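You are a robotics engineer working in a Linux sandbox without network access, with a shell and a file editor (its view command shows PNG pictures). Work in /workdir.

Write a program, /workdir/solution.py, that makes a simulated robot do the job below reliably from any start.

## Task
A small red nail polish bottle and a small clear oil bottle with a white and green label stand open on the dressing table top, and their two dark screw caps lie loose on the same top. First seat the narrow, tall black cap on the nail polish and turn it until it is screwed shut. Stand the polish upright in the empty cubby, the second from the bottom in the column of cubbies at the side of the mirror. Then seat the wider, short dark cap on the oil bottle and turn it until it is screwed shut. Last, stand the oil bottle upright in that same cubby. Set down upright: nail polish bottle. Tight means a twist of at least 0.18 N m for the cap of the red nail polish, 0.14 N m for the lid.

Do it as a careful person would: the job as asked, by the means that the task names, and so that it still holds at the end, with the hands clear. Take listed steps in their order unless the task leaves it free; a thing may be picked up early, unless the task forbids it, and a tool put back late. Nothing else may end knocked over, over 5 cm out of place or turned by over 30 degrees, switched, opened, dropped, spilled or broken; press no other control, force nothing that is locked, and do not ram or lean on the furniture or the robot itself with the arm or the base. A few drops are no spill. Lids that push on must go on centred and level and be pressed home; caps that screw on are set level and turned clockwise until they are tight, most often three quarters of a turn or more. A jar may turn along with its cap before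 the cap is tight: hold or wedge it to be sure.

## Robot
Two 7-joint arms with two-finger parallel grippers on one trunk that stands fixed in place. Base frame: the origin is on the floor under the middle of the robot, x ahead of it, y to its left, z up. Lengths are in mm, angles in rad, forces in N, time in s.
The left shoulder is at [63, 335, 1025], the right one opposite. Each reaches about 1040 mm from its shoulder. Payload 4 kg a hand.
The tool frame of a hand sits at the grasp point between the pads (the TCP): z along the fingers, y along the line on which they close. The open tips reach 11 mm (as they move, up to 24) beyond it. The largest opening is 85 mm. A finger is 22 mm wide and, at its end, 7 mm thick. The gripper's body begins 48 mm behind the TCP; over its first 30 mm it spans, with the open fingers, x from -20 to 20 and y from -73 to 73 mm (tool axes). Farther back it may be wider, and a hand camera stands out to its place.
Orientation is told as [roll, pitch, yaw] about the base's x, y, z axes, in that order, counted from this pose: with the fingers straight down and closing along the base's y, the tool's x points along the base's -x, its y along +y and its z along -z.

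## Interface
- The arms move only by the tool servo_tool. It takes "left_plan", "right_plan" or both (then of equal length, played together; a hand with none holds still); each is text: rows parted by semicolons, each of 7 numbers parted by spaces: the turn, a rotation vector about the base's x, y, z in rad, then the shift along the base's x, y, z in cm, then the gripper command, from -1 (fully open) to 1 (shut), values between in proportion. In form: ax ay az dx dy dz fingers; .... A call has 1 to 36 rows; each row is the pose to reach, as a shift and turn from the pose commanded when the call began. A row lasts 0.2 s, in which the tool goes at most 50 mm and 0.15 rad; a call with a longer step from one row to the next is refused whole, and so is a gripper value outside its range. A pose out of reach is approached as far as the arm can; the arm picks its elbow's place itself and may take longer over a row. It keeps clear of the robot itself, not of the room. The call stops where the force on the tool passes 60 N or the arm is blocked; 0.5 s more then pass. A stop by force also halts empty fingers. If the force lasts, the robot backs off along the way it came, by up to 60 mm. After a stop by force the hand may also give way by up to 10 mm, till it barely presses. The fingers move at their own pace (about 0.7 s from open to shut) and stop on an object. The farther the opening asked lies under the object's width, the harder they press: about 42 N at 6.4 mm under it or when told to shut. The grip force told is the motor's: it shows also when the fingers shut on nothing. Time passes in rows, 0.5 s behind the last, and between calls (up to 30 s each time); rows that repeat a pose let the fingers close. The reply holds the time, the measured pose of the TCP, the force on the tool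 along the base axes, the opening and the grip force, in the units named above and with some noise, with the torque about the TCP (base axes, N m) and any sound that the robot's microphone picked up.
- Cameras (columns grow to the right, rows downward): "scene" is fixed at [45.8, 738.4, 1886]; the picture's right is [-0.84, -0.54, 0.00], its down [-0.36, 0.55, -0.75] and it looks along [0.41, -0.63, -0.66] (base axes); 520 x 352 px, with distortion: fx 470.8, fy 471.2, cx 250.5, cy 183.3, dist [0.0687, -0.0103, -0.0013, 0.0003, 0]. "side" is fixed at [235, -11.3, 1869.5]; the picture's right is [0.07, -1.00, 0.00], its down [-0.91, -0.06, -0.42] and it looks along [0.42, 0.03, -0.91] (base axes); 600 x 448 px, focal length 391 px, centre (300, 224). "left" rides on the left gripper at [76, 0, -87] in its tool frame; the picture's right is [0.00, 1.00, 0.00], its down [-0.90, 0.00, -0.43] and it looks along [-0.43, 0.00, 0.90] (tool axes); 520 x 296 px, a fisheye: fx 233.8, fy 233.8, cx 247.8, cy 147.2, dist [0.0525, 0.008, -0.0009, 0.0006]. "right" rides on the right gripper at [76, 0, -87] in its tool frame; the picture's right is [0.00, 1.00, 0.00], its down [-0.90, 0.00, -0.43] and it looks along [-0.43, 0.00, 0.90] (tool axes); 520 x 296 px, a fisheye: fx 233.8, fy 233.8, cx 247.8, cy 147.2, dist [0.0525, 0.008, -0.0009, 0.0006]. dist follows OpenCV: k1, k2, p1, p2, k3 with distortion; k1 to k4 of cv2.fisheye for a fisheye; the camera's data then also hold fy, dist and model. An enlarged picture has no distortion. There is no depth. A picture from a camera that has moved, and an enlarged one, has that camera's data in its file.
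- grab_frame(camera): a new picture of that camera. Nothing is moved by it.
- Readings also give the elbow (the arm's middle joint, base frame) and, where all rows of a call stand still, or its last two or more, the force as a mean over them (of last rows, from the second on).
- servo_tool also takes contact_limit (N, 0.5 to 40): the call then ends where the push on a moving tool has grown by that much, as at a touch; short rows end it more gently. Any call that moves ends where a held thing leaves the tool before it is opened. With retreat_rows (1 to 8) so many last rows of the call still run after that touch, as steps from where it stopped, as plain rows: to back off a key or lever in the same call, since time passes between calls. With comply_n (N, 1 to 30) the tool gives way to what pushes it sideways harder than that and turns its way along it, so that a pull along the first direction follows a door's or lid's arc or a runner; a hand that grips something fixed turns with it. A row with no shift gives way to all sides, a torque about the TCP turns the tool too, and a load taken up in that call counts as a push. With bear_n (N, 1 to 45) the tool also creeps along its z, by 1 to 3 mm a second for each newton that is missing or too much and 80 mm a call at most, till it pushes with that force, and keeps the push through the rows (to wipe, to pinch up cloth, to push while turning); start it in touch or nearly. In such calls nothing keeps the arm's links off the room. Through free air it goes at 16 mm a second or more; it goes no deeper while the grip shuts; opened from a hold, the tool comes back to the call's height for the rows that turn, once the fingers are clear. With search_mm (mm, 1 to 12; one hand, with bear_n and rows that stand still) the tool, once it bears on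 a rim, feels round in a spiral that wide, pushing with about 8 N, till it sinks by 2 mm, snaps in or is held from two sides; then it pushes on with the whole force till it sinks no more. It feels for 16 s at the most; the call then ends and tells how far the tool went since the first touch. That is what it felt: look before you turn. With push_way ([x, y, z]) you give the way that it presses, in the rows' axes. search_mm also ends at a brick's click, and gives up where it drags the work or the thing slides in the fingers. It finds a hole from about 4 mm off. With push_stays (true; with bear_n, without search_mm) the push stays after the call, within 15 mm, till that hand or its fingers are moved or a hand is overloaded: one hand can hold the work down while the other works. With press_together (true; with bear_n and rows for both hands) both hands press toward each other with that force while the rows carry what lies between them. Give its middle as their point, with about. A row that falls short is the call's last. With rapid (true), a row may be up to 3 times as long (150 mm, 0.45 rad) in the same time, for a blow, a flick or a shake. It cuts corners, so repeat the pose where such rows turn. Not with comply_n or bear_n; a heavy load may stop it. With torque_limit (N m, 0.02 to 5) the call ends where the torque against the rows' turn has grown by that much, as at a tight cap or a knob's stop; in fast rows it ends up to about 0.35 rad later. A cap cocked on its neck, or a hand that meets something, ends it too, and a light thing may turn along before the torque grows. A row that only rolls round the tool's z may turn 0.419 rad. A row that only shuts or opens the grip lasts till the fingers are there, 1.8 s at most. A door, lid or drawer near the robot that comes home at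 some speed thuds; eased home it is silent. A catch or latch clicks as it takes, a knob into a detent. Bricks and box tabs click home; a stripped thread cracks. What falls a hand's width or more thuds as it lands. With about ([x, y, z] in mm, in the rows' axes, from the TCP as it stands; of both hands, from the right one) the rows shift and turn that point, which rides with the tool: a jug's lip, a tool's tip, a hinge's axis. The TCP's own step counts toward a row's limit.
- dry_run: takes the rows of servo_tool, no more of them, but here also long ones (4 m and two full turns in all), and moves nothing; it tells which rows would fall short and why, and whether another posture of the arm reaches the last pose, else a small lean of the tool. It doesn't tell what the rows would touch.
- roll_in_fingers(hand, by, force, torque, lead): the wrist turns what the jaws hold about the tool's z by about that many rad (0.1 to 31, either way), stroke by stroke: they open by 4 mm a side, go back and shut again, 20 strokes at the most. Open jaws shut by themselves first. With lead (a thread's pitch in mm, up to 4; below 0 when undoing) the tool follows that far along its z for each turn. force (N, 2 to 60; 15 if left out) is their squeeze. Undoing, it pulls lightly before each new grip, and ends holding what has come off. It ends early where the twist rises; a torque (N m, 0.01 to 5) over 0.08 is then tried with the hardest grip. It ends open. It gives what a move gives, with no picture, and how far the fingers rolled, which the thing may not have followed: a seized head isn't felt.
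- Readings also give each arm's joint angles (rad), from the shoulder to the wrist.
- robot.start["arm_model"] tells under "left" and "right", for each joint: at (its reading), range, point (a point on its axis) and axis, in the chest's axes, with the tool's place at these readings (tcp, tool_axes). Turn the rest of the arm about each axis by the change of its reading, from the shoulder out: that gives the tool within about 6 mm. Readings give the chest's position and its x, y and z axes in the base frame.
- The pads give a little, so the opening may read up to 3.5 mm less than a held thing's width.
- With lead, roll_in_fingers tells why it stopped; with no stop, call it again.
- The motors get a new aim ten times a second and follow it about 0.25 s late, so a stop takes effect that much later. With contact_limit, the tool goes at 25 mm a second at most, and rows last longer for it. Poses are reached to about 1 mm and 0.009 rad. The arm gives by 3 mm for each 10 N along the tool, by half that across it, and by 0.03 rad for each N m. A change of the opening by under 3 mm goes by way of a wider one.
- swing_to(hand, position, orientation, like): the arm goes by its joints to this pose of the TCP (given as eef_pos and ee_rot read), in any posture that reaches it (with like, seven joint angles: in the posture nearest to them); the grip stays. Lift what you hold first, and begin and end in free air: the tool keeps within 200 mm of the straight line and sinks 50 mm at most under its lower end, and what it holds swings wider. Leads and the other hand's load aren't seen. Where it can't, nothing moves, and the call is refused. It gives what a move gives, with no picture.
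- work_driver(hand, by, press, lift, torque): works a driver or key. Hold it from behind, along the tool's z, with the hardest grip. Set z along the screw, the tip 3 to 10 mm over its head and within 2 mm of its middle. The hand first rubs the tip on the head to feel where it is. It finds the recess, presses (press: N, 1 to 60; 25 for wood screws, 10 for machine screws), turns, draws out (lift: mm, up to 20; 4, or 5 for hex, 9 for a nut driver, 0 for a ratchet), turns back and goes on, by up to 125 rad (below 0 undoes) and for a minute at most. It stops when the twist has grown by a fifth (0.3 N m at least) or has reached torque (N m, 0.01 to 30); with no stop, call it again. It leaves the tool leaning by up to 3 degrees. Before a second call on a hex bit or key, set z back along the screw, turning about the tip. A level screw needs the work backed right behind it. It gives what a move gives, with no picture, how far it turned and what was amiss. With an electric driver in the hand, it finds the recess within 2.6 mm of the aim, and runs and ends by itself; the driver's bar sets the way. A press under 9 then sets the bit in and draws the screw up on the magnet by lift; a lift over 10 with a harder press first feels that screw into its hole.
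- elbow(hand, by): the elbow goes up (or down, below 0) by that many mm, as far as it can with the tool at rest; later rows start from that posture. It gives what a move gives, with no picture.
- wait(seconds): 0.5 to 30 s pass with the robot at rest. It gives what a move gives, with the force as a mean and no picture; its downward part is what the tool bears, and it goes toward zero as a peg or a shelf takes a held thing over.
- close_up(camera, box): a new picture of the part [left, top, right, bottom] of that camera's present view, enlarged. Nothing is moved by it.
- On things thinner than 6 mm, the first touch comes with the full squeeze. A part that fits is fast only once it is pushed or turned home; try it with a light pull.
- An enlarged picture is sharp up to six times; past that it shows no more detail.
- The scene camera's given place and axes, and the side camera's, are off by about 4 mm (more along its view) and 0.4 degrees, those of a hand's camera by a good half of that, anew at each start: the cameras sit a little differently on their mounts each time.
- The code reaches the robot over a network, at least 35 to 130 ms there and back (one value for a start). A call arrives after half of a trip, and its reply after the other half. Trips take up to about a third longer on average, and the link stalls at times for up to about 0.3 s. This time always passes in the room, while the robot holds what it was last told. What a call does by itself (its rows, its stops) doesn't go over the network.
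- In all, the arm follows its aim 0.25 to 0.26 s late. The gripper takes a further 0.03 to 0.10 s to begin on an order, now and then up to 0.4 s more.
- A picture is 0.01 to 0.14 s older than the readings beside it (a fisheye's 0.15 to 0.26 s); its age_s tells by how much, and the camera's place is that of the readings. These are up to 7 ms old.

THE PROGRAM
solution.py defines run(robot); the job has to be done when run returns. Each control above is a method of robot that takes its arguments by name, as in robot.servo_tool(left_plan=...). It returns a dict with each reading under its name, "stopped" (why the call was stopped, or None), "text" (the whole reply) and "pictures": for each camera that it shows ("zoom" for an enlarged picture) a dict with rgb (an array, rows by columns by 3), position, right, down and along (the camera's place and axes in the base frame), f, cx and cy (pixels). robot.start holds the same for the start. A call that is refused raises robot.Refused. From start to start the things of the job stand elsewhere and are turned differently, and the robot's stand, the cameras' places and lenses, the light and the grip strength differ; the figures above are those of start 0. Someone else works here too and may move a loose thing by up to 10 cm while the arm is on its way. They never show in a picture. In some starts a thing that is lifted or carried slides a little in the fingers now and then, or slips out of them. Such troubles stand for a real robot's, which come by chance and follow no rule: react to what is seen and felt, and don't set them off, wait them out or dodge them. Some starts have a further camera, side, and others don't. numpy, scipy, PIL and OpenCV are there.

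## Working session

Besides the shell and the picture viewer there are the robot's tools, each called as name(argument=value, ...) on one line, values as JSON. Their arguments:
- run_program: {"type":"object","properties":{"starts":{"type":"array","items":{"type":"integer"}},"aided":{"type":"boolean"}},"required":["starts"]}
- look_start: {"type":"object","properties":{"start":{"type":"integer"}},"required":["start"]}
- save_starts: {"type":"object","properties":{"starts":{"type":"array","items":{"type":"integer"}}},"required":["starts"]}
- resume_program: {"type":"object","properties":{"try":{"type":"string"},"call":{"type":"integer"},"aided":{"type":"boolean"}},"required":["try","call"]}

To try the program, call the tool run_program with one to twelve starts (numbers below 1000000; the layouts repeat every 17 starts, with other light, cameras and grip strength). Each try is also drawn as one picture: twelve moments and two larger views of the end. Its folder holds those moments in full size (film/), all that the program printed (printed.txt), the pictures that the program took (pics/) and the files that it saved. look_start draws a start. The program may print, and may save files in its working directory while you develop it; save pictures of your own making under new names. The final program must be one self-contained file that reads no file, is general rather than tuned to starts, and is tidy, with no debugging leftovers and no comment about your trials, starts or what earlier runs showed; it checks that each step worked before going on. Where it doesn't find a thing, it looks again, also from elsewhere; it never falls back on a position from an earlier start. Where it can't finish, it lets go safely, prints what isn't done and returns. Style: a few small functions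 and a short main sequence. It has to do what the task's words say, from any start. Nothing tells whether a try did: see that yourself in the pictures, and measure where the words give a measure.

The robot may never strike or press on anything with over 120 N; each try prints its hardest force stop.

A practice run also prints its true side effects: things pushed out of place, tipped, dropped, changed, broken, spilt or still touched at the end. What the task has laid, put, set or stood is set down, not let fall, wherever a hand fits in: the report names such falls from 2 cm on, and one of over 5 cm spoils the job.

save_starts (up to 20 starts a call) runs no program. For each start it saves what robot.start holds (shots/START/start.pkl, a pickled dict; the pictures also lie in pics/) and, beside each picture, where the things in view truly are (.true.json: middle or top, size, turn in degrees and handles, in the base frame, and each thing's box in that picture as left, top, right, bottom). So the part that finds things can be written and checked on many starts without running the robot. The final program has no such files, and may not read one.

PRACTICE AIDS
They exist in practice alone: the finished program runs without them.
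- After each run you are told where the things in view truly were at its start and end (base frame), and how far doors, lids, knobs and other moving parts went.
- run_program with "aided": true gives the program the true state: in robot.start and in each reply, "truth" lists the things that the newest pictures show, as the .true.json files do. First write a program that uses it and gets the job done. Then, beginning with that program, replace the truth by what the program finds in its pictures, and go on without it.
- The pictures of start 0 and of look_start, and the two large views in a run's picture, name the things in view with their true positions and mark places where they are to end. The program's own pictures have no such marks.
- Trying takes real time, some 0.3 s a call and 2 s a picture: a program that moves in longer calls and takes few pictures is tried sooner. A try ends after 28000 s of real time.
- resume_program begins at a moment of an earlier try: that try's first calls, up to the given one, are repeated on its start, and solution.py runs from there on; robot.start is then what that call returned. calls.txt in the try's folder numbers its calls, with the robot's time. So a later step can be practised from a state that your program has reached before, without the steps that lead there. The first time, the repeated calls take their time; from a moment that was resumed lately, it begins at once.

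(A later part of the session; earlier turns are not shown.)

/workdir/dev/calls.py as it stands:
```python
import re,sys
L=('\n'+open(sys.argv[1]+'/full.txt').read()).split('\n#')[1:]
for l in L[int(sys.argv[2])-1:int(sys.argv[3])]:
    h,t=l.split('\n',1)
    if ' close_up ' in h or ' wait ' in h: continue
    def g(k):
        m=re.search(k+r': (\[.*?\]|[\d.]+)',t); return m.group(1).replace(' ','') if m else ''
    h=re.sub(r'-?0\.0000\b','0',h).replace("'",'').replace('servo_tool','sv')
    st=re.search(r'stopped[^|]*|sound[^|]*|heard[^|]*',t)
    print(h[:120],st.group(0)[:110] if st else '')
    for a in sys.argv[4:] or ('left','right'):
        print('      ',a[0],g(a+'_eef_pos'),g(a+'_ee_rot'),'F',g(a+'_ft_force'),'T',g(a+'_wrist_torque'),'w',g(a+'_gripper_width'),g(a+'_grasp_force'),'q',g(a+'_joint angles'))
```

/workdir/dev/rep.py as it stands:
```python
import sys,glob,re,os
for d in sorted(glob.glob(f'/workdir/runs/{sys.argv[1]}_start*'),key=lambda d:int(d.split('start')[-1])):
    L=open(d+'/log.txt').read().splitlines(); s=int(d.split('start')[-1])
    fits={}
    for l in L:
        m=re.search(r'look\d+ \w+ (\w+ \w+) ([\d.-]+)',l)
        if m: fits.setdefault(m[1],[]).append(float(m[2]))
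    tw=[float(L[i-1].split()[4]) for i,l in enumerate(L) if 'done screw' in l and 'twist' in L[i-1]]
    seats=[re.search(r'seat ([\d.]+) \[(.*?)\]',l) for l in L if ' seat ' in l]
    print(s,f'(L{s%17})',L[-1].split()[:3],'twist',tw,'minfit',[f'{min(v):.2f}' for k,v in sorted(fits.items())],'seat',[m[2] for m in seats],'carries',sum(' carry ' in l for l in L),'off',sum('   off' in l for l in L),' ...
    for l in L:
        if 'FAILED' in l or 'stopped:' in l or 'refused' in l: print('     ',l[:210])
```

run_program(starts=[108,105,106,15,104,13,103,102,112,113,114,115], aided=true)

```text
start 108: the program ran to its end; ended at 686 s after 309 calls; force stops 0; side effects: essential oil tipped; picture: runs/022_start108/film.png
truly, at the start (base frame, mm): nail polish bottle middle [595.0, 102.0, 769.0], turned -144.0 degrees; second hutch cubby top [734.0, -141.0, 1078.0], turned -135.0 degrees; oil dropper bottle middle [537.0, 141.0, 790.0], turned -72.0 degrees; hair spray can middle [707.0, -198.0, 1377.0], turned -135.0 degrees; lid middle [707.0, -198.0, 1444.0], turned -135.0 degrees; hand cream tube middle [709.0, -143.0, 977.0], turned -115.0 degrees
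truly, at the end (base frame, mm): nail polish bottle middle [752.0, -99.0, 1097.0], turned -123.0 degrees; second hutch cubby top [734.0, -141.0, 1078.0], turned -135.0 degrees; oil dropper bottle middle [656.0, 621.0, 16.0], turned -124.0 degrees
truly, parts that move: water spray pump slides from 0 (shut) to 5 (open) mm: -0 at the start, -0 to -0 on the way, -0 at the end; upper dressing table drawer slides from 0 (shut) to 265 (open) mm: 0 at the start, 0 to 0 on the way, 0 at the end; lower dressing table drawer slides from 0 (shut) to 265 (open) mm: 0 at the start, 0 to 0 on the way, 0 at the end; white roller drum turns from 0 (shut) to 360 (open) degrees: -1.6 at the start, -1.6 to -1.6 on the way, -1.6 at the end; wide dressing table drawer slides from 0 (shut) to 265 (open) mm: 0 at the start, 0 to 0 on the way, 0 at the end; bare refill drum turns from 0 (shut) to 360 (open) degrees: 0 at the start, 0 to 0 on the way, 0 at the end; hair pin case lid turns from 0 (shut) to 115 (open) degrees: -0 at the start, -0 to -0 on the way, -0 at the end; scent pump slides from 0 (shut) to 2 (open) mm: -0 at the start, -0 to -0 on the way, -0 at the end
Trying again: the oil bottle is not where it was expected.
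Trying again: no way was found to bring the things to where they are needed.
Trying again: no way was found to bring the things to where they are needed.
Trying again: no way was found to bring the things to where they are needed.
Trying again: no way was found to bring the things to where they are needed.
Trying again: no way was found to bring the things to where they are needed.
Trying again: no way was found to bring the things to where they are needed.
Trying again: no way was found to bring the things to where they are needed.
Not done: screw the oil bottle shut; stand the oil bottle in the cubby; see the nail polish stand beside it (it failed again and again).

start 105: the program ran to its end; ended at 537 s after 286 calls; force stops 0; side effects: none; picture: runs/022_start105/film.png
truly, at the start (base frame, mm): nail polish bottle middle [804.0, 90.0, 769.0], turned 14.0 degrees; second hutch cubby top [805.0, -212.0, 1078.0], turned -135.0 degrees; oil dropper bottle middle [675.0, 45.0, 790.0], turned 121.0 degrees
truly, at the end (base frame, mm): nail polish bottle middle [822.0, -168.0, 1097.0], turned -48.0 degrees; second hutch cubby top [805.0, -212.0, 1078.0], turned -135.0 degrees; oil dropper bottle middle [777.0, -212.0, 1118.0], turned 75.0 degrees
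truly, parts that move: white roller drum turns from 0 (shut) to 360 (open) degrees: -1.6 at the start, -1.6 to -1.6 on the way, -1.6 at the end; upper dressing table drawer slides from 0 (shut) to 265 (open) mm: 0 at the start, 0 to 0 on the way, 0 at the end; hair pin case lid turns from 0 (shut) to 115 (open) degrees: -0 at the start, -0 to -0 on the way, -0 at the end; wide dressing table drawer slides from 0 (shut) to 265 (open) mm: 0 at the start, 0 to 0 on the way, 0 at the end; bare refill drum turns from 0 (shut) to 360 (open) degrees: 0 at the start, 0 to 0 on the way, 0 at the end; lower dressing table drawer slides from 0 (shut) to 265 (open) mm: 0 at the start, 0 to 0 on the way, 0 at the end; water spray pump slides from 0 (shut) to 5 (open) mm: -0 at the start, -0 to -0 on the way, -0 at the end

start 106: the program ran to its end; ended at 617 s after 318 calls; force stops 0; side effects: none; picture: runs/022_start106/film.png
truly, at the start (base frame, mm): nail polish bottle middle [816.0, 57.0, 769.0], turned -131.0 degrees; second hutch cubby top [734.0, -212.0, 1078.0], turned -135.0 degrees; oil dropper bottle middle [574.0, -141.0, 790.0], turned -148.0 degrees; hair spray can middle [707.0, -269.0, 1377.0], turned -135.0 degrees; lid middle [707.0, -269.0, 1444.0], turned -135.0 degrees
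truly, at the end (base frame, mm): nail polish bottle middle [750.0, -167.0, 1097.0], turned -164.0 degrees; second hutch cubby top [734.0, -212.0, 1078.0], turned -135.0 degrees; oil dropper bottle middle [702.0, -200.0, 1118.0], turned -158.0 degrees
truly, parts that move: upper dressing table drawer slides from 0 (shut) to 265 (open) mm: 0 at the start, 0 to 0 on the way, 0 at the end; hair pin case lid turns from 0 (shut) to 115 (open) degrees: -0 at the start, -0 to -0 on the way, -0 at the end; white roller drum turns from 0 (shut) to 360 (open) degrees: -1.6 at the start, -1.6 to -1.6 on the way, -1.6 at the end; wide dressing table drawer slides from 0 (shut) to 265 (open) mm: 0 at the start, 0 to 0 on the way, 0 at the end; lower dressing table drawer slides from 0 (shut) to 265 (open) mm: 0 at the start, 0 to 0 on the way, 0 at the end; water spray pump slides from 0 (shut) to 5 (open) mm: -0 at the start, -0 to -0 on the way, -0 at the end
Trying again: the nail polish is not where it was expected.

start 15: the program ran to its end; ended at 596 s after 314 calls; force stops 0; side effects: none; picture: runs/022_start15/film.png
truly, at the start (base frame, mm): nail polish bottle middle [704.0, 95.0, 769.0], turned 92.0 degrees; second hutch cubby top [805.0, -212.0, 1078.0], turned -135.0 degrees; oil dropper bottle middle [825.0, 134.0, 790.0], turned -20.0 degrees
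truly, at the end (base frame, mm): nail polish bottle middle [823.0, -172.0, 1097.0], turned 48.0 degrees; second hutch cubby top [805.0, -212.0, 1078.0], turned -135.0 degrees; oil dropper bottle middle [774.0, -207.0, 1118.0], turned -60.0 degrees
truly, parts that move: white roller drum turns from 0 (shut) to 360 (open) degrees: -1.6 at the start, -1.6 to -1.6 on the way, -1.6 at the end; wide dressing table drawer slides from 0 (shut) to 265 (open) mm: 0 at the start, 0 to 0 on the way, 0 at the end; upper dressing table drawer slides from 0 (shut) to 265 (open) mm: 0 at the start, 0 to 0 on the way, 0 at the end; hair pin case lid turns from 0 (shut) to 115 (open) degrees: -0 at the start, -0 to -0 on the way, -0 at the end; lower dressing table drawer slides from 0 (shut) to 265 (open) mm: 0 at the start, 0 to 0 on the way, 0 at the end; water spray pump slides from 0 (shut) to 5 (open) mm: -0 at the start, -0 to -0 on the way, -0 at the end
Trying again: the nail polish is not where it was expected.

start 104: the program ran to its end; ended at 627 s after 328 calls; force stops 0; side effects: none; picture: runs/022_start104/film.png
truly, at the start (base frame, mm): nail polish bottle middle [641.0, -122.0, 769.0], turned 147.0 degrees; second hutch cubby top [734.0, -212.0, 1078.0], turned -135.0 degrees; oil dropper bottle middle [745.0, 7.0, 790.0], turned 164.0 degrees; hair spray can middle [707.0, -269.0, 1377.0], turned -135.0 degrees; lid middle [707.0, -269.0, 1444.0], turned -135.0 degrees
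truly, at the end (base frame, mm): nail polish bottle middle [753.0, -167.0, 1097.0], turned 162.0 degrees; second hutch cubby top [734.0, -212.0, 1078.0], turned -135.0 degrees; oil dropper bottle middle [713.0, -212.0, 1118.0], turned 135.0 degrees
truly, parts that move: upper dressing table drawer slides from 0 (shut) to 265 (open) mm: 0 at the start, 0 to 0 on the way, 0 at the end; lower dressing table drawer slides from 0 (shut) to 265 (open) mm: 0 at the start, 0 to 0 on the way, 0 at the end; white roller drum turns from 0 (shut) to 360 (open) degrees: -1.6 at the start, -1.6 to -1.6 on the way, -1.6 at the end; hair pin case lid turns from 0 (shut) to 115 (open) degrees: -0 at the start, -0 to -0 on the way, -0 at the end; wide dressing table drawer slides from 0 (shut) to 265 (open) mm: 0 at the start, 0 to 0 on the way, 0 at the end; water spray pump slides from 0 (shut) to 5 (open) mm: -0 at the start, -0 to -0 on the way, -0 at the end

start 13: the program ran to its end; ended at 585 s after 297 calls; force stops 0; side effects: none; picture: runs/022_start13/film.png
truly, at the start (base frame, mm): nail polish bottle middle [670.0, 25.0, 769.0], turned 114.0 degrees; second hutch cubby top [734.0, -212.0, 1078.0], turned -135.0 degrees; oil dropper bottle middle [471.0, -41.0, 790.0], turned 20.0 degrees; hair spray can middle [707.0, -269.0, 1377.0], turned -135.0 degrees; lid middle [707.0, -269.0, 1444.0], turned -135.0 degrees
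truly, at the end (base frame, mm): nail polish bottle middle [744.0, -166.0, 1097.0], turned 11.0 degrees; second hutch cubby top [734.0, -212.0, 1078.0], turned -135.0 degrees; oil dropper bottle middle [696.0, -199.0, 1118.0], turned 31.0 degrees
truly, parts that move: upper dressing table drawer slides from 0 (shut) to 265 (open) mm: 0 at the start, 0 to 0 on the way, 0 at the end; hair pin case lid turns from 0 (shut) to 115 (open) degrees: -0 at the start, -0 to -0 on the way, -0 at the end; water spray pump slides from 0 (shut) to 5 (open) mm: -0 at the start, -0 to -0 on the way, -0 at the end; white roller drum turns from 0 (shut) to 360 (open) degrees: -1.6 at the start, -1.6 to -1.6 on the way, -1.6 at the end; lower dressing table drawer slides from 0 (shut) to 265 (open) mm: 0 at the start, 0 to 0 on the way, 0 at the end; wide dressing table drawer slides from 0 (shut) to 265 (open) mm: 0 at the start, 0 to 0 on the way, 0 at the end
Trying again: the right hand does not hold the nail polish.

start 103: the program ran to its end; ended at 737 s after 365 calls; force stops 0; side effects: none; picture: runs/022_start103/film.png
truly, at the start (base frame, mm): nail polish bottle middle [877.0, 109.0, 769.0], turned 105.0 degrees; second hutch cubby top [805.0, -212.0, 1078.0], turned -135.0 degrees; oil dropper bottle middle [818.0, -83.0, 790.0], turned -3.0 degrees
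truly, at the end (base frame, mm): nail polish bottle middle [826.0, -168.0, 1097.0], turned 48.0 degrees; second hutch cubby top [805.0, -212.0, 1078.0], turned -135.0 degrees; oil dropper bottle middle [783.0, -212.0, 1118.0], turned -65.0 degrees
truly, parts that move: water spray pump slides from 0 (shut) to 5 (open) mm: -0 at the start, -0 to -0 on the way, -0 at the end; white roller drum turns from 0 (shut) to 360 (open) degrees: -1.6 at the start, -1.6 to -1.6 on the way, -1.6 at the end; hair pin case lid turns from 0 (shut) to 115 (open) degrees: -0 at the start, -0 to -0 on the way, -0 at the end; upper dressing table drawer slides from 0 (shut) to 265 (open) mm: 0 at the start, 0 to 0 on the way, 0 at the end; wide dressing table drawer slides from 0 (shut) to 265 (open) mm: 0 at the start, 0 to 0 on the way, 0 at the end; lower dressing table drawer slides from 0 (shut) to 265 (open) mm: 0 at the start, 0 to 0 on the way, 0 at the end
Trying again: the nail polish is not where it was expected.

start 102: the program ran to its end; ended at 729 s after 364 calls; force stops 0; side effects: none; picture: runs/022_start102/film.png
truly, at the start (base frame, mm): nail polish bottle middle [531.0, 66.0, 769.0], turned -34.0 degrees; second hutch cubby top [819.0, -81.0, 1078.0], turned -90.0 degrees; oil dropper bottle middle [475.0, 166.0, 790.0], turned -129.0 degrees
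truly, at the end (base frame, mm): nail polish bottle middle [806.0, -129.0, 1097.0], turned -65.0 degrees; second hutch cubby top [819.0, -81.0, 1078.0], turned -90.0 degrees; oil dropper bottle middle [800.0, -64.0, 1118.0], turned -161.0 degrees
truly, parts that move: water spray pump slides from 0 (shut) to 5 (open) mm: -0 at the start, -0 to -0 on the way, -0 at the end; upper dressing table drawer slides from 0 (shut) to 265 (open) mm: 0 at the start, 0 to 0 on the way, 0 at the end; white roller drum turns from 0 (shut) to 360 (open) degrees: -1.6 at the start, -1.6 to -1.6 on the way, -1.6 at the end; lower dressing table drawer slides from 0 (shut) to 265 (open) mm: 0 at the start, 0 to 0 on the way, 0 at the end; wide dressing table drawer slides from 0 (shut) to 265 (open) mm: 0 at the start, 0 to 0 on the way, 0 at the end; hair pin case lid turns from 0 (shut) to 115 (open) degrees: -0 at the start, -0 to -0 on the way, -0 at the end
Trying again: the left hand was stopped: stopped in row 9 (left hand): the held thing left the tool; the commanded pose is now the measured one.
Trying again: the left hand was stopped: stopped in row 5 (left hand): the held thing left the tool; the commanded pose is now the measured one.

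start 112: the program ran to its end; ended at 803 s after 402 calls; force stops 0; side effects: none; picture: runs/022_start112/film.png
truly, at the start (base frame, mm): nail polish bottle middle [902.0, 204.0, 769.0], turned 34.0 degrees; second hutch cubby top [805.0, -141.0, 1078.0], turned -135.0 degrees; oil dropper bottle middle [521.0, 62.0, 790.0], turned -179.0 degrees; hair spray can middle [778.0, -198.0, 1377.0], turned -135.0 degrees
truly, at the end (base frame, mm): nail polish bottle middle [820.0, -96.0, 1097.0], turned 25.0 degrees; second hutch cubby top [805.0, -141.0, 1078.0], turned -135.0 degrees; oil dropper bottle middle [773.0, -133.0, 1118.0], turned 130.0 degrees
truly, parts that move: upper dressing table drawer slides from 0 (shut) to 265 (open) mm: 0 at the start, 0 to 0 on the way, 0 at the end; white roller drum turns from 0 (shut) to 360 (open) degrees: -1.6 at the start, -1.6 to -1.6 on the way, -1.6 at the end; wide dressing table drawer slides from 0 (shut) to 265 (open) mm: 0 at the start, 0 to 0 on the way, 0 at the end; bare refill drum turns from 0 (shut) to 360 (open) degrees: 0 at the start, 0 to 0 on the way, 0 at the end; scent pump slides from 0 (shut) to 2 (open) mm: -0 at the start, -0 to -0 on the way, -0 at the end; hair pin case lid turns from 0 (shut) to 115 (open) degrees: -0 at the start, -0 to -0 on the way, -0 at the end; lower dressing table drawer slides from 0 (shut) to 265 (open) mm: 0 at the start, 0 to 0 on the way, 0 at the end; water spray pump slides from 0 (shut) to 5 (open) mm: -0 at the start, -0 to -0 on the way, -0 at the end
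Trying again: the nail polish is not where it was expected.
Trying again: the left hand does not hold the tall cap.

start 113: the program ran to its end; ended at 472 s after 246 calls; force stops 0; side effects: none; picture: runs/022_start113/film.png
truly, at the start (base frame, mm): nail polish bottle middle [549.0, 163.0, 769.0], turned 152.0 degrees; second hutch cubby top [869.0, -131.0, 1078.0], turned -90.0 degrees; oil dropper bottle middle [551.0, -45.0, 790.0], turned 122.0 degrees
truly, at the end (base frame, mm): nail polish bottle middle [853.0, -97.0, 1097.0], turned 172.0 degrees; second hutch cubby top [869.0, -131.0, 1078.0], turned -90.0 degrees; oil dropper bottle middle [845.0, -168.0, 1118.0], turned 137.0 degrees
truly, parts that move: water spray pump slides from 0 (shut) to 5 (open) mm: -0 at the start, -0 to -0 on the way, -0 at the end; white roller drum turns from 0 (shut) to 360 (open) degrees: -1.6 at the start, -1.6 to -1.6 on the way, -1.6 at the end; scent pump slides from 0 (shut) to 2 (open) mm: -0 at the start, -0 to -0 on the way, -0 at the end; bare refill drum turns from 0 (shut) to 360 (open) degrees: 0 at the start, 0 to 0 on the way, 0 at the end; hair pin case lid turns from 0 (shut) to 115 (open) degrees: -0 at the start, -0 to -0 on the way, -0 at the end; upper dressing table drawer slides from 0 (shut) to 265 (open) mm: 0 at the start, 0 to 0 on the way, 0 at the end; wide dressing table drawer slides from 0 (shut) to 265 (open) mm: 0 at the start, 0 to 0 on the way, 0 at the end; lower dressing table drawer slides from 0 (shut) to 265 (open) mm: 0 at the start, 0 to 0 on the way, 0 at the end

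start 114: the program ran to its end; ended at 626 s after 332 calls; force stops 0; side effects: none; picture: runs/022_start114/film.png
truly, at the start (base frame, mm): nail polish bottle middle [473.0, -1.0, 769.0], turned -89.0 degrees; second hutch cubby top [663.0, -141.0, 1078.0], turned -135.0 degrees; oil dropper bottle middle [740.0, 134.0, 790.0], turned -70.0 degrees; hair spray can middle [636.0, -198.0, 1377.0], turned -135.0 degrees; hand cream tube middle [638.0, -143.0, 977.0], turned -115.0 degrees; lotion cap middle [683.0, -64.0, 1024.0], turned -95.0 degrees; tube cap middle [638.0, -143.0, 913.0], turned -115.0 degrees; body lotion bottle middle [683.0, -64.0, 965.0], turned -95.0 degrees
truly, at the end (base frame, mm): nail polish bottle middle [676.0, -95.0, 1097.0], turned -159.0 degrees; second hutch cubby top [663.0, -141.0, 1078.0], turned -135.0 degrees; oil dropper bottle middle [639.0, -145.0, 1118.0], turned -102.0 degrees; lid middle [639.0, -145.0, 1153.0], turned -21.0 degrees
truly, parts that move: upper dressing table drawer slides from 0 (shut) to 265 (open) mm: 0 at the start, 0 to 0 on the way, 0 at the end; water spray pump slides from 0 (shut) to 5 (open) mm: -0 at the start, -0 to -0 on the way, -0 at the end; white roller drum turns from 0 (shut) to 360 (open) degrees: -1.6 at the start, -1.6 to -1.6 on the way, -1.6 at the end; hair pin case lid turns from 0 (shut) to 115 (open) degrees: -0 at the start, -0 to -0 on the way, -0 at the end; wide dressing table drawer slides from 0 (shut) to 265 (open) mm: 0 at the start, 0 to 0 on the way, 0 at the end; lower dressing table drawer slides from 0 (shut) to 265 (open) mm: 0 at the start, 0 to 0 on the way, 0 at the end; scent pump slides from 0 (shut) to 2 (open) mm: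 -0 at the start, -0 to -0 on the way, -0 at the end

start 115: the program ran to its end; ended at 524 s after 283 calls; force stops 0; side effects: none; picture: runs/022_start115/film.png
truly, at the start (base frame, mm): nail polish bottle middle [670.0, 25.0, 769.0], turned 114.0 degrees; second hutch cubby top [734.0, -212.0, 1078.0], turned -135.0 degrees; oil dropper bottle middle [471.0, -41.0, 790.0], turned 20.0 degrees; hair spray can middle [707.0, -269.0, 1377.0], turned -135.0 degrees; lid middle [707.0, -269.0, 1444.0], turned -135.0 degrees
truly, at the end (base frame, mm): nail polish bottle middle [755.0, -167.0, 1097.0], turned 86.0 degrees; second hutch cubby top [734.0, -212.0, 1078.0], turned -135.0 degrees; oil dropper bottle middle [716.0, -210.0, 1118.0], turned 20.0 degrees
truly, parts that move: upper dressing table drawer slides from 0 (shut) to 265 (open) mm: 0 at the start, 0 to 0 on the way, 0 at the end; water spray pump slides from 0 (shut) to 5 (open) mm: -0 at the start, -0 to -0 on the way, -0 at the end; white roller drum turns from 0 (shut) to 360 (open) degrees: -1.6 at the start, -1.6 to -1.6 on the way, -1.6 at the end; lower dressing table drawer slides from 0 (shut) to 265 (open) mm: 0 at the start, 0 to 0 on the way, 0 at the end; wide dressing table drawer slides from 0 (shut) to 265 (open) mm: 0 at the start, 0 to 0 on the way, 0 at the end; hair pin case lid turns from 0 (shut) to 115 (open) degrees: -0 at the start, -0 to -0 on the way, -0 at the end
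Trying again: the nail polish is not where it was expected.
```

```bash
cd /workdir; python3 dev/rep.py 022; sed -n '/done stand the nail/,$p' runs/022_start108/log.txt | cut -c1-220 | head -60
```

```text
13 (L13) ['#297', '585s', 'r1115'] twist [0.258, 0.212] minfit ['0.61', '0.50', '0.58', '0.68'] seat ['-0.93, -0.31, -4.58', '-0.55, 0.4, -10.88'] carries 4 off 8 strokes 6
      #32 87s r182 FAILED the right hand does not hold the nail polish ['screw_shut', 'arrange', 'carry', 'follow', 'check_grip']
15 (L15) ['#314', '596s', 'r1078'] twist [0.262, 0.203] minfit ['0.01', '0.59', '0.71', '0.68'] seat ['-1.55, -0.2, -4.71', '-0.66, -0.04, -15.43'] carries 4 off 0 strokes 6
      #59 135s r212 FAILED the nail polish is not where it was expected ['screw_shut', 'grasp', 'look']
102 (L0) ['#364', '730s', 'r1279'] twist [0.26, 0.212] minfit ['0.59', '0.44', '0.63', '0.68'] seat ['-0.54, 0.03, -5.0', '0.79, 0.41, -2.5'] carries 6 off 4 strokes 6
      #148 260s r513    stopped: stopped in row 9 (left hand): the held thing left the tool; the commanded pose is now the measured one
      #148 260s r513 FAILED the left hand was stopped: stopped in row 9 (left hand): the held thing left the tool; the commanded pose is now the measured one ['screw_shut', 'seat', 'follow', 'move']
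      #190 367s r695    stopped: stopped in row 5 (left hand): the held thing left the tool; the commanded pose is now the measured one
      #190 367s r695 FAILED the left hand was stopped: stopped in row 5 (left hand): the held thing left the tool; the commanded pose is now the measured one ['take_stock', 'take_stock', 'carry', 'follow', 'move']
103 (L1) ['#365', '737s', 'r1261'] twist [0.253, 0.218] minfit ['0.04', '0.50', '0.65', '0.65'] seat ['-0.99, 0.2, -5.3', '0.0, -0.09, -11.16'] carries 6 off 8 strokes 6
      #71 184s r331 FAILED the nail polish is not where it was expected ['screw_shut', 'grasp', 'measure', 'look']
104 (L2) ['#326', '628s', 'r1144'] twist [0.272, 0.218] minfit ['0.66', '0.47', '0.61', '0.63'] seat ['1.25, -1.27, -5.23', '0.69, 0.32, -11.58'] carries 4 off 1 strokes 6
      #49 124s r244    refused: swing_to was refused: it found no way there; nothing moved right [-0.17, -0.29, 0.04, 1.95, 0.01, 1.44, 0.01] [-0.13, -0.78, 0.05, 2.19, 0.09, 1.37, -0.02] [-0.08, -1.26, 0.02, 2.43, 0
      #49 124s r244    refused: swing_to was refused: it found no way there; nothing moved right [-0.17, -0.29, 0.04, 1.95, 0.01, 1.44, 0.01] [-0.13, -0.78, 0.05, 2.19, 0.09, 1.37, -0.02] [-0.11, -0.82, 0.05, 2.28, 0
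105 (L3) ['#286', '536s', 'r1005'] twist [0.29, 0.22] minfit ['0.64', '0.53', '0.65', '0.70'] seat ['-0.08, -0.99, -3.43', '1.11, 0.3, -12.68'] carries 4 off 15 strokes 6
106 (L4) ['#317', '617s', 'r1120'] twist [0.268, 0.22] minfit ['0.04', '0.52', '0.72', '0.67'] seat ['-0.11, -0.21, -4.89', '0.09, 0.1, -11.4'] carries 4 off 4 strokes 6
      #29 78s r173 FAILED the nail polish is not where it was expected ['screw_shut', 'arrange', 'carry', 'grasp', 'look']
      #272 517s r1002    refused: swing_to was refused: it found no way there; nothing moved left [1.37, 1.24, -0.02, 1.25, -1.72, -1.49, 0.65] [0.18, 0.65, -0.32, 1.22, 0.2, 1.3, 1.39] [1.02, 1.38, -0.02, 1.62, -1.7
108 (L6) ['#307', '686s', 'r1224'] twist [0.257] minfit ['0.64', '0.26', '0.43', '0.75'] seat ['-0.89, -2.1, -4.89'] carries 4 off 5 strokes 3
      #41 136s r338    refused: swing_to was refused: it found no way there; nothing moved right [-0.19, -0.29, 0.02, 1.94, 0.01, 1.45, 0.01] [-0.05, -0.15, 0.04, 2.41, 0.48, 0.87, -0.03] [-0.16, -0.42, 0.0, 2.43, -0
      #151 325s r696    refused: swing_to was refused: it found no way there; nothing moved left [0.89, 1.11, -0.07, 1.71, -2.4, -1.6, 0.55] [0.54, 0.74, -0.17, 1.13, 0.12, 1.28, 0.56] [0.57, 0.88, -0.05, 2.43, -2.82
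      #194 416s r832 FAILED the oil bottle is not where it was expected ['screw_shut', 'arrange', 'carry', 'grasp', 'measure', 'look']
      #213 452s r901 FAILED no way was found to bring the things to where they are needed ['take_stock', 'take_stock', 'carry']
      #229 490s r961 FAILED no way was found to bring the things to where they are needed ['take_stock', 'take_stock', 'carry']
      #245 524s r1009 FAILED no way was found to bring the things to where they are needed ['take_stock', 'take_stock', 'carry']
      #260 560s r1061 FAILED no way was found to bring the things to where they are needed ['take_stock', 'take_stock', 'carry']
      #274 594s r1111 FAILED no way was found to bring the things to where they are needed ['take_stock', 'take_stock', 'carry']
      #290 637s r1165 FAILED no way was found to bring the things to where they are needed ['take_stock', 'take_stock', 'carry']
      #306 676s r1214 FAILED no way was found to bring the things to where they are needed ['take_stock', 'take_stock', 'carry']
112 (L10) ['#398', '803s', 'r1387'] twist [0.267, 0.242] minfit ['0.03', '0.45', '0.67', '0.65'] seat ['-1.32, -0.18, -5.51', '0.12, -0.16, -10.84'] carries 5 off 8 strokes 6
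      #33 95s r230 FAILED the nail polish is not where it was expected ['screw_shut', 'arrange', 'carry', 'grasp', 'look']
      #109 274s r542 FAILED the left hand does not hold the tall cap ['screw_shut', 'tighten', 'regrip', 'check_grip']
      #119 294s r570    refused: swing_to was refused: it found no way there; nothing moved right [0.25, 0.88, 0.05, 0.84, -0.04, 1.43, -0.73] [0.21, -0.27, 0.03, 2.07, -0.58, 0.58, 0.35] [-0.12, -0.73, 0.0, 2.43, -0
      #270 574s r1054    refused: swing_to was refused: it found no way there; nothing moved right [-0.17, -0.29, 0.04, 1.94, 0.01, 1.45, 0.0] [1.05, 0.18, -0.0, 1.33, -1.76, -0.98, 1.36] [0.92, 0.37, 0.03, 1.54, -0.
      #271 575s r1056    refused: swing_to was refused: it found no way there; nothing moved right [-0.17, -0.29, 0.04, 1.94, 0.01, 1.45, 0.0] [1.13, 0.14, -0.08, 1.2, -1.73, -0.99, 1.35] [1.05, 0.25, -0.0, 1.33, -1.
      #272 576s r1057    refused: swing_to was refused: it found no way there; nothing moved right [-0.17, -0.29, 0.04, 1.94, 0.01, 1.45, 0.0] [1.09, 0.12, -0.12, 1.39, -1.93, -1.07, 1.28] [0.87, 0.34, -0.06, 1.6, -1
113 (L11) ['#246', '472s', 'r881'] twist [0.265, 0.205] minfit ['0.71', '0.55', '0.70', '0.72'] seat ['-0.73, 0.36, -5.24', '-0.6, -0.89, -11.1'] carries 2 off 2 strokes 6
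114 (L12) ['#331', '626s', 'r1151'] twist [0.283, 0.197] minfit ['0.61', '0.17', '0.69', '0.73'] seat ['-0.33, 0.04, -5.29', '-0.43, -0.87, -11.67'] carries 4 off 9 strokes 6
      #202 392s r765    refused: swing_to was refused: it found no way there; nothing moved right [-0.18, -0.29, 0.04, 1.94, 0.01, 1.45, 0.01] [0.92, -0.09, 0.13, 1.88, -0.4, -0.12, 0.06] [0.99, 0.13, -0.0, 1.91, -0.
115 (L13) ['#283', '524s', 'r1021'] twist [0.253, 0.228] minfit ['0.01', '0.56', '0.69', '0.75'] seat ['0.39, -0.19, -4.7', '0.74, -0.48, -11.04'] carries 3 off 2 strokes 6
      #30 81s r167 FAILED the nail polish is not where it was expected ['screw_shut', 'arrange', 'carry', 'grasp', 'look']
#183 386s r793 done stand the nail polish in the cubby
#183 386s r796 carry oil bottle <left [-69. 216.] h45 d25 b-1> <left [-179.  107.] h60 d25 b-1>
#194 416s r832 look19 left oil bottle 0.259 [-60.2, 219.7, 750.0] moved [9.2, 4.0] err [533.36, -265.92] 16.000 90 capped 
#194 416s r832 FAILED the oil bottle is not where it was expected ['screw_shut', 'arrange', 'carry', 'grasp', 'measure', 'look']
#205 434s r867 likely oil bottle [-67.0, 214.0, 750.0] 0.322
#207 439s r875 look20 right oil bottle 0.273 [-75.1, 214.6, 750.0] moved [-8.1, 0.6] err [513.56, -275.31] 16.000 90 capped REC
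#207 439s r875 likely oil bottle [-154.0, 388.0, 750.0] 0.233
#209 443s r883 look21 right oil bottle 0.278 [-156.7, 378.3, 750.0] moved [-2.7, -9.7] err [431.96, -111.61] 16.000 90 axis [0.84, -0.54, 0.0]  REC
#209 443s r883 likely oil bottle [-76.0, 238.0, 750.0] 0.194
#211 447s r891 look22 right oil bottle 0.363 [-65.3, 234.6, 750.0] moved [10.7, -3.4] err [523.36, -255.31] 16.000 90 axis [-0.05, -1.0, 0.0]  REC
#211 447s r892 likely short cap [-289.0, 7.0, 750.0] 0.666
#213 452s r901 look23 right short cap 0.699 [-289.9, 6.8, 750.0] moved [-0.9, -0.2]  REC
#213 452s r901 FAILED no way was found to bring the things to where they are needed ['take_stock', 'take_stock', 'carry']
#225 480s r943 likely oil bottle [-64.0, 214.0, 750.0] 0.280
#227 484s r951 look24 right oil bottle 0.400 [-71.2, 228.7, 750.0] moved [-7.2, 14.7] err [519.5, -261.04] 16.000 90 axis [0.1, -0.99, 0.0]  REC
#227 484s r953 likely short cap [-289.0, 4.0, 750.0] 0.722
#229 490s r961 look25 right short cap 0.769 [-291.1, 2.3, 750.0] moved [-2.1, -1.7] err [-2.45, -2.78] 759.000 0  REC
#229 490s r961 FAILED no way was found to bring the things to where they are needed ['take_stock', 'take_stock', 'carry']
#243 520s r1003 likely oil bottle [-64.0, 214.0, 750.0] 0.239
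#245 524s r1009 look26 right oil bottle 0.377 [-70.6, 229.2, 750.0] moved [-6.6, 15.2] err [517.54, -261.38] 16.000 90 axis [-0.05, -1.0, 0.0] capped REC
#245 524s r1009 FAILED no way was found to bring the things to where they are needed ['take_stock', 'take_stock', 'carry']
#256 550s r1045 likely oil bottle [-64.0, 229.0, 750.0] 0.220
#258 554s r1052 look27 right oil bottle 0.338 [-57.1, 231.9, 750.0] moved [6.9, 2.9] err [537.43, -254.73] 16.000 90 axis [0.21, -0.98, 0.0]  REC
#258 554s r1053 likely short cap [-67.0, 277.0, 750.0] 0.351
#260 560s r1061 look28 right short cap 0.433 [-66.8, 279.3, 750.0] moved [0.2, 2.3] err [222.49, 275.32] 759.000 0  REC
#260 560s r1061 FAILED no way was found to bring the things to where they are needed ['take_stock', 'take_stock', 'carry']
#270 586s r1096 likely oil bottle [-157.0, 553.0, 750.0] 0.225
#272 590s r1104 look29 right oil bottle 0.256 [-156.7, 543.6, 750.0] moved [0.3, -9.4] err [439.38, 58.58] 16.000 90 axis [-0.36, -0.93, 0.0]  REC
#272 590s r1104 likely oil bottle [-76.0, 214.0, 750.0] 0.212
#274 594s r1111 look30 right oil bottle 0.355 [-68.4, 230.7, 750.0] moved [7.6, 16.7] err [527.68, -254.32] 16.000 90 axis [-0.1, -0.99, 0.0] capped REC
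#274 594s r1111 FAILED no way was found to bring the things to where they are needed ['take_stock', 'take_stock', 'carry']
#286 627s r1150 likely oil bottle [-67.0, 220.0, 750.0] 0.258
#288 632s r1156 look31 right oil bottle 0.406 [-66.1, 226.2, 750.0] moved [0.9, 6.2] err [527.91, -260.94] 16.000 90 axis [-1.0, -0.0, 0.0]  REC
#288 632s r1158 likely short cap [-289.0, 4.0, 750.0] 0.663
#290 637s r1165 look32 right short cap 0.701 [-288.1, 6.1, 750.0] moved [0.9, 2.1] err [1.35, 2.04] 759.000 0  REC
#290 637s r1165 FAILED no way was found to bring the things to where they are needed ['take_stock', 'take_stock', 'carry']
#302 666s r1199 likely oil bottle [-64.0, 232.0, 750.0] 0.141
#304 670s r1206 look33 right oil bottle 0.388 [-68.7, 229.6, 750.0] moved [-4.7, -2.4] err [521.58, -257.72] 16.000 90 axis [0.0, -1.0, 0.0]  REC
#304 670s r1208 likely short cap [-289.0, 4.0, 750.0] 0.646
#306 676s r1214 look34 right short cap 0.747 [-288.5, 3.4, 750.0] moved [0.5, -0.6] err [-1.49, -0.03] 759.000 0  REC
#306 676s r1214 FAILED no way was found to bring the things to where they are needed ['take_stock', 'take_stock', 'carry']
#307 686s r1224 end
```

View /workdir/runs/022_start108/film.png

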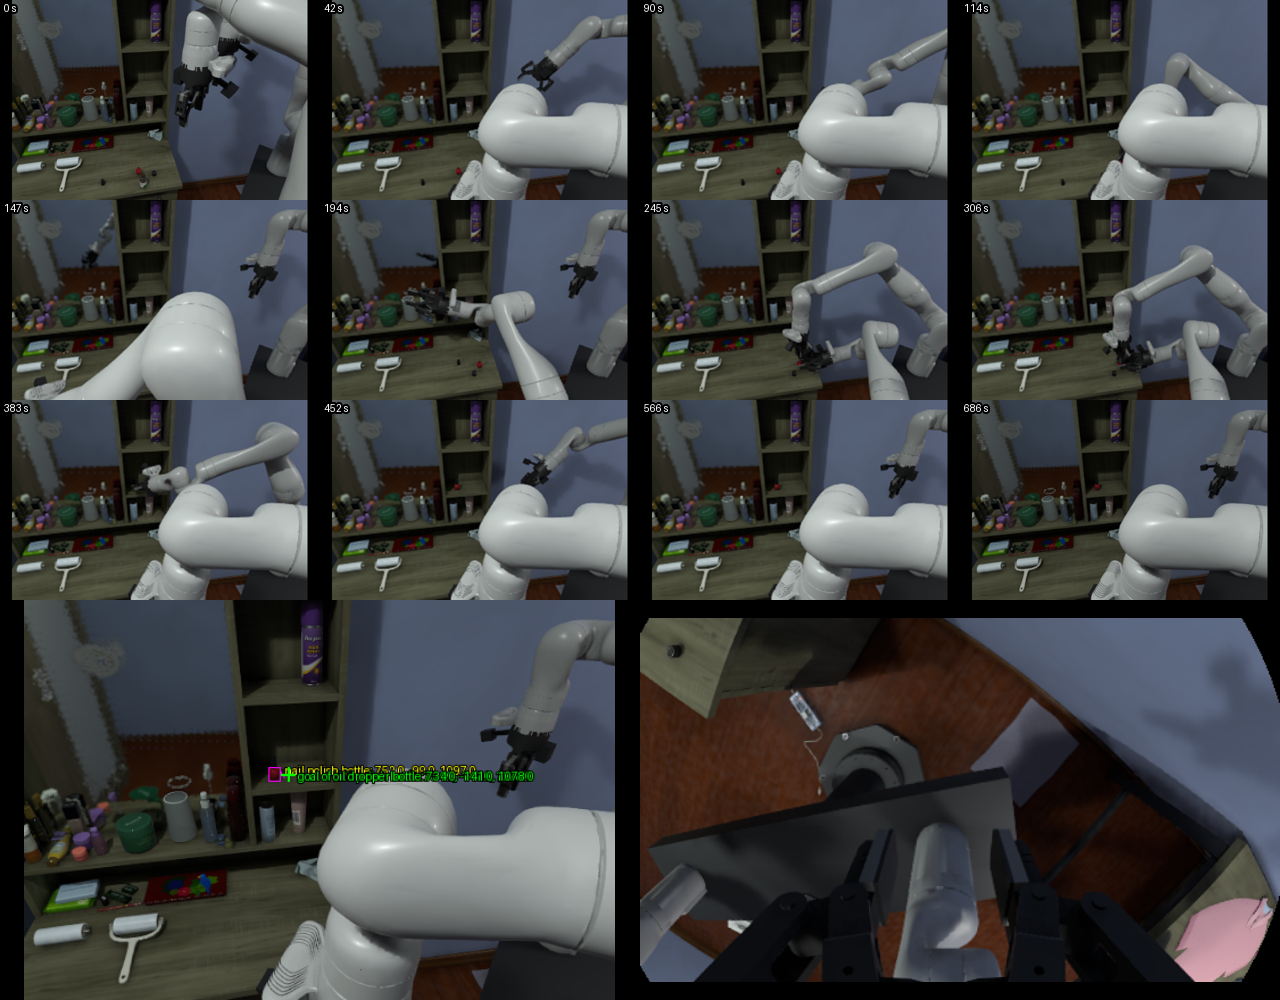

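```bash
cd /workdir; sed -n '1,/plan </p' runs/022_start108/log.txt | cut -c1-260; python3 dev/calls.py runs/022_start108 20 60 left | cut -c1-220
```

```text
#11 37s r64 likely nail polish [-268.0, 76.0, 750.0] 0.779
#13 42s r75 look0 right nail polish 0.876 [-269.3, 78.8, 750.0] moved [-1.3, 2.8] err [0.32, 3.23] 769.000 0  REC
#13 42s r76 likely oil bottle [-67.0, 217.0, 750.0] 0.414
#15 47s r86 look1 right oil bottle 0.393 [-69.4, 215.7, 750.0] moved [-2.4, -1.3] err [268.8, 153.58] 790.000 0 capped REC
#15 47s r90 likely tall cap [-298.0, 244.0, 750.0] 0.689
#17 53s r105 look2 right tall cap 0.843 [-297.4, 245.3, 750.0] moved [0.6, 1.3]  REC
#17 53s r234 carry nail polish <right [-269.   79.] h105 d25 b-1> <right [-249.  -33.] h120 d25 b-1>
#24 96s r277 look3 right nail polish 0.889 [-270.5, 76.4, 750.0] moved [-1.2, -2.4] err [-0.88, 0.83] 769.000 0  
#27 99s r282 look4 right nail polish 0.874 [-270.5, 76.4, 750.0] moved [0.0, 0.0] err [-0.88, 0.83] 769.000 0  
#32 114s r302 touch False 6.968 25.7
#33 117s r308 touch True 0.668 25.7
#38 122s r320 look5 right nail polish 0.846 [-249.5, -31.7, 750.0] moved [-0.5, 1.3] err [-1.83, 0.92] 769.000 0  REC
#38 122s r322 carry tall cap <left [-297.  245.] h0 d25 b-1> <left [-214.   72.] h-15 d25 b-1>
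#41 136s r338    refused: swing_to was refused: it found no way there; nothing moved right [-0.19, -0.29, 0.02, 1.94, 0.01, 1.45, 0.01] [-0.05, -0.15, 0.04, 2.41, 0.48, 0.87, -0.03] [-0.16, -0.42, 0.0, 2.43, -0.05, 1.68, 0.03]
#49 152s r360 look6 left tall cap 0.759 [-299.0, 242.1, 750.0] moved [-1.6, -3.2] err [-1.06, -0.34] 764.000 0  
#52 154s r364 look7 left tall cap 0.785 [-298.6, 242.1, 750.0] moved [0.4, 0.0] err [-0.66, -0.34] 764.000 0  
#56 162s r376    off left [-0.85, 1.92, 1.35]
#58 170s r390 touch False 5.148 17.5
#59 173s r395 touch True 0.048 17.5
#64 178s r409 look8 left tall cap 0.776 [-213.8, 70.3, 750.0] moved [0.2, -1.7] err [-1.46, -0.33] 764.000 0  REC
#64 178s r409 plan <left [-250.  -32.] h90 d10 b-1> <right [-250.  -32.] h90 d90 b1> <right [-214.   70.] h75 d90 b1>
20 swing_to {hand: right, orientation: [-0.25, 0.73, -3.05], like: [0.49, 0.12, -0.0, 2.18, 0.34, 0.08, -0.63], position 
       l [260.8,374.8,1093.0] [0.0,0.038,-2.937] F [0.6,-0.3,-0.2] T [0.01,0.01,0.0] w 85.2 0.0 q [-0.192,-0.288,0.024,1.943,0.007,1.449,0.009]
21 swing_to {hand: right, orientation: [-0.12, 0.82, -1.53], like: [0.61, 0.66, 0.0, 2.43, 1.21, -0.81, -0.18], position 
       l [260.8,374.9,1093.0] [0.0,0.038,-2.937] F [0.1,-0.3,-1.7] T [0.03,-0.03,0.01] w 85.2 0.1 q [-0.19,-0.288,0.024,1.943,0.007,1.449,0.009]
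22 swing_to {hand: right, orientation: [-0.0, 1.13, -2.09], like: [0.3, 0.83, -0.0, 2.16, 0.8, -1.02, -0.12], position:  
       l [260.8,374.8,1093.0] [0.0,0.038,-2.937] F [0.5,0.7,0.1] T [0.01,-0.01,-0.02] w 85.2 0.0 q [-0.19,-0.288,0.024,1.943,0.007,1.449,0.009]
25 sv {right_plan: 0.0023 0.0011 0.0009 1.7574 3.4764 -6.9813 -0.0118 x4}  
       l [260.7,374.9,1093.0] [0.0,0.038,-2.937] F [0.5,0.3,-0.6] T [-0.05,0.0,0.0] w 85.2 0.0 q [-0.19,-0.29,0.024,1.943,0.007,1.449,0.009]
28 sv {right_plan: 0.0008 0.0005 0.0002 2.6533 4.3220 -2.3368 -0.0118 x6, contact_limit: 6}  
       l [260.7,374.9,1093.0] [0.0,0.038,-2.937] F [0.6,-0.3,-0.2] T [0.02,-0.01,0.03] w 85.2 0.0 q [-0.19,-0.288,0.024,1.943,0.007,1.449,0.009]
29 sv {right_plan: 0 0 0 0 0 0 1.0000 x2}  
       l [260.8,374.9,1093.0] [0.0,0.038,-2.937] F [0.3,0.4,0.6] T [0.0,-0.02,-0.02] w 85.2 0.0 q [-0.19,-0.288,0.024,1.943,0.007,1.449,0.009]
30 sv {right_plan: -0.0035 -0.0029 0.0003 -0.1367 0.1120 2.9332 1.0000 x2}  
       l [260.8,374.9,1093.0] [0.0,0.038,-2.937] F [-0.7,0.0,-0.3] T [0.02,0.02,0.03] w 85.2 0.1 q [-0.19,-0.288,0.024,1.943,0.007,1.449,0.009]
31 sv {right_plan: 0.0034 0.0018 0.2625 -5.8430 -9.4792 0.0832 1.0000 x5}  
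       l [260.8,374.9,1093.0] [0.0,0.038,-2.937] F [-0.2,-0.7,0.3] T [0.0,0.07,0.02] w 85.2 0.1 q [-0.19,-0.288,0.024,1.943,0.007,1.449,0.009]
32 sv {right_plan: 0 0 0 0 0 -2.4000 1.0000 x35, contact_limit: 2}  
       l [260.8,374.9,1093.0] [0.0,0.038,-2.937] F [0.6,0.7,-0.2] T [-0.01,0.02,0.02] w 85.2 0.1 q [-0.19,-0.288,0.024,1.943,0.007,1.449,0.009]
33 sv {right_plan: 0 0 0 0 0 -1.4968 1.0000 x22, contact_limit: 2}  stopped in row 14 (right hand): the force on the tool changed by as much as was asked; the commanded pose now 
       l [260.8,374.9,1093.0] [0.0,0.038,-2.937] F [-0.1,-0.1,0.2] T [-0.01,0.02,0.03] w 85.2 0.1 q [-0.19,-0.288,0.024,1.943,0.007,1.449,0.009]
34 sv {right_plan: 0 0 0 0 0 0 -0.0118 x2}  
       l [260.8,374.9,1093.0] [0.0,0.038,-2.937] F [-1.1,0.6,0.0] T [0.0,0.01,-0.02] w 85.2 0.1 q [-0.19,-0.288,0.024,1.943,0.007,1.449,0.009]
35 sv {right_plan: 0 0 0 -1.3048 -4.8616 2.3378 -0.0118 x4}  
       l [260.8,374.9,1093.0] [0.0,0.038,-2.937] F [0.8,0.0,-0.6] T [0.0,-0.03,-0.02] w 85.2 0.1 q [-0.19,-0.288,0.024,1.943,0.007,1.449,0.009]
36 sv {right_plan: 0 0 0 -0.9827 -3.8434 7.0378 -0.0118 x6}  
       l [260.8,374.9,1093.0] [0.0,0.038,-2.937] F [0.0,-0.1,-0.7] T [0.0,0.0,-0.01] w 85.2 0.0 q [-0.19,-0.288,0.024,1.943,0.007,1.449,0.009]
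39 swing_to {hand: right, orientation: [0.35, 0.72, -1.4], like: [0.19, 0.38, 0.09, 2.39, 1.53, -0.72, -0.18], position: 
       l [260.7,374.9,1093.0] [0.0,0.038,-2.937] F [0.2,0.0,0.9] T [-0.01,-0.03,-0.02] w 85.2 0.1 q [-0.19,-0.288,0.024,1.943,0.007,1.449,0.009]
40 swing_to {hand: right, orientation: [0.52, 0.31, -2.17], like: [0.08, 0.11, 0.06, 2.4, 1.0, 0.08, -0.11], position: [ 
       l [260.8,374.9,1093.0] [0.0,0.038,-2.937] F [0.5,0.9,-0.6] T [-0.01,-0.02,-0.02] w 85.2 0.0 q [-0.19,-0.288,0.024,1.943,0.007,1.449,0.009]
41 swing_to {hand: right, orientation: [0.36, -0.03, -2.96], like: [-0.04, -0.16, 0.03, 2.42, 0.48, 0.88, -0.04], positi 
       l [260.8,374.9,1093.0] [0.0,0.038,-2.937] F [-0.2,0.9,-0.4] T [0.02,-0.05,0.03] w 85.2 0.1 q [-0.19,-0.288,0.024,1.943,0.007,1.449,0.009]
42 swing_to {hand: right, orientation: [0.22, 0.02, 3.08], like: [-0.13, -0.22, 0.02, 2.18, 0.24, 1.16, -0.02], position 
       l [260.7,374.9,1093.0] [0.0,0.038,-2.937] F [0.3,-0.5,0.3] T [0.01,0.01,-0.03] w 85.2 0.1 q [-0.19,-0.288,0.024,1.943,0.007,1.449,0.009]
43 swing_to {hand: right, orientation: [-0.0, 0.04, 2.94], like: [-0.2, -0.3, 0.0, 1.95, 0.0, 1.45, 0.0], position: [261 
       l [260.7,374.9,1093.0] [0.0,0.038,-2.937] F [-1.2,-0.4,-0.5] T [0.01,-0.02,-0.03] w 85.2 0.1 q [-0.19,-0.288,0.024,1.943,0.007,1.449,0.009]
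44 sv {left_plan: 0 0 0 0 0 0 0.2094 x2}  
       l [260.8,374.9,1093.0] [0.0,0.038,-2.937] F [-0.6,0.0,0.6] T [-0.02,-0.01,0.0] w 33.5 0.0 q [-0.19,-0.288,0.024,1.943,0.007,1.449,0.009]
45 swing_to {hand: left, orientation: [-0.4, 0.43, 3.12], like: [-0.28, 0.09, 0.02, 1.96, 0.46, 0.61, -0.1], position: [ 
       l [486.0,545.0,1038.4] [-0.401,0.429,3.126] F [0.2,-1.0,0.1] T [0.01,-0.03,0.0] w 33.5 0.0 q [-0.251,0.098,0.061,1.957,0.44,0.604,-0.065]
46 swing_to {hand: left, orientation: [-0.52, 0.69, 2.54], like: [-0.36, 0.47, 0.01, 1.99, 0.92, -0.22, -0.2], position: 
       l [653.7,505.5,948.9] [-0.518,0.682,2.543] F [0.0,-0.4,-0.2] T [-0.02,0.02,-0.04] w 33.5 0.0 q [-0.407,0.478,-0.038,1.965,0.948,-0.199,-0.218]
47 swing_to {hand: left, orientation: [0.0, 1.13, 2.36], like: [-0.45, 0.85, 0.0, 2.01, 1.38, -1.06, -0.31], position: [ 
       l [625.3,311.3,870.5] [-0.006,1.135,2.354] F [0.2,-0.3,-0.2] T [0.01,-0.01,0.03] w 33.5 0.0 q [-0.454,0.852,0.003,1.993,1.388,-1.061,-0.321]
50 sv {left_plan: -0.0028 0.0008 -0.0025 2.5391 -2.9851 -7.0279 0.2094 x4}  
       l [651.6,280.3,799.4] [-0.002,1.135,2.353] F [-0.4,0.8,0.1] T [0.0,0.0,0.01] w 33.5 0.0 q [-0.389,1.038,-0.035,1.915,1.248,-1.038,-0.185]
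53 sv {left_plan: -0.0002 0.0010 0.0012 3.2422 -3.2197 -2.1048 0.2094 x6, contact_limit: 6}  
       l [682.3,248.1,778.4] [0.0,1.133,2.355] F [-0.1,-0.1,0.0] T [0.04,-0.06,0.02] w 33.5 0.1 q [-0.307,1.1,-0.054,1.831,1.169,-0.998,-0.194]
54 sv {left_plan: 0 0 0 0 0 0 1.0000 x2}  
       l [682.7,248.6,778.8] [-0.002,1.135,2.355] F [0.8,0.1,-0.3] T [0.01,-0.01,-0.03] w 17.5 33.1 q [-0.307,1.1,-0.052,1.831,1.169,-0.998,-0.195]
55 sv {left_plan: -0.0002 0.0010 -0.0008 0.1022 0.0203 2.9852 1.0000 x2}  
       l [683.6,249.0,808.7] [-0.002,1.135,2.355] F [0.3,0.0,1.5] T [-0.01,-0.01,-0.02] w 17.5 33.1 q [-0.314,1.028,-0.061,1.852,1.199,-0.974,-0.248]
56 sv {left_plan: -0.0001 0.0010 -0.2626 -5.7863 -17.8358 -0.0048 1.0000 x8}  
       l [626.5,72.6,810.0] [0.005,1.136,2.098] F [-0.3,0.7,0.6] T [-0.02,0.0,0.02] w 17.5 33.1 q [-0.082,1.026,-0.162,1.897,1.148,-0.911,-0.162]
57 sv {left_plan: 0.0024 -0.0011 0.0007 -0.0763 -0.1958 -0.1348 1.0000}  
       l [625.7,70.1,807.9] [0.007,1.135,2.098] F [0.3,-0.3,0.2] T [-0.04,-0.02,0.04] w 17.5 33.4 q [-0.066,1.03,-0.145,1.899,1.136,-0.923,-0.161]
58 sv {left_plan: 0 0 0 0 0 -2.4000 1.0000 x35, contact_limit: 2}  
       l [625.6,69.7,783.8] [0.007,1.136,2.098] F [0.2,-0.1,0.4] T [0.02,0.0,-0.01] w 17.5 33.0 q [-0.063,1.089,-0.143,1.88,1.115,-0.941,-0.115]
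59 sv {left_plan: 0 0 0 0 0 -1.3148 1.0000 x19, contact_limit: 2}  stopped in row 10 (left hand): the force on the tool changed by as much as was asked; the commanded pose now l
       l [625.5,69.2,778.7] [0.007,1.136,2.098] F [0.6,0.1,0.7] T [-0.03,-0.02,-0.02] w 17.5 33.0 q [-0.063,1.101,-0.143,1.876,1.11,-0.944,-0.105]
60 sv {left_plan: 0 0 0 0 0 0 0.2094 x2}  
       l [625.5,69.3,778.7] [0.007,1.136,2.098] F [-1.1,-0.1,-0.9] T [0.02,-0.06,-0.01] w 34.0 0.1 q [-0.063,1.101,-0.143,1.876,1.112,-0.944,-0.105]
```

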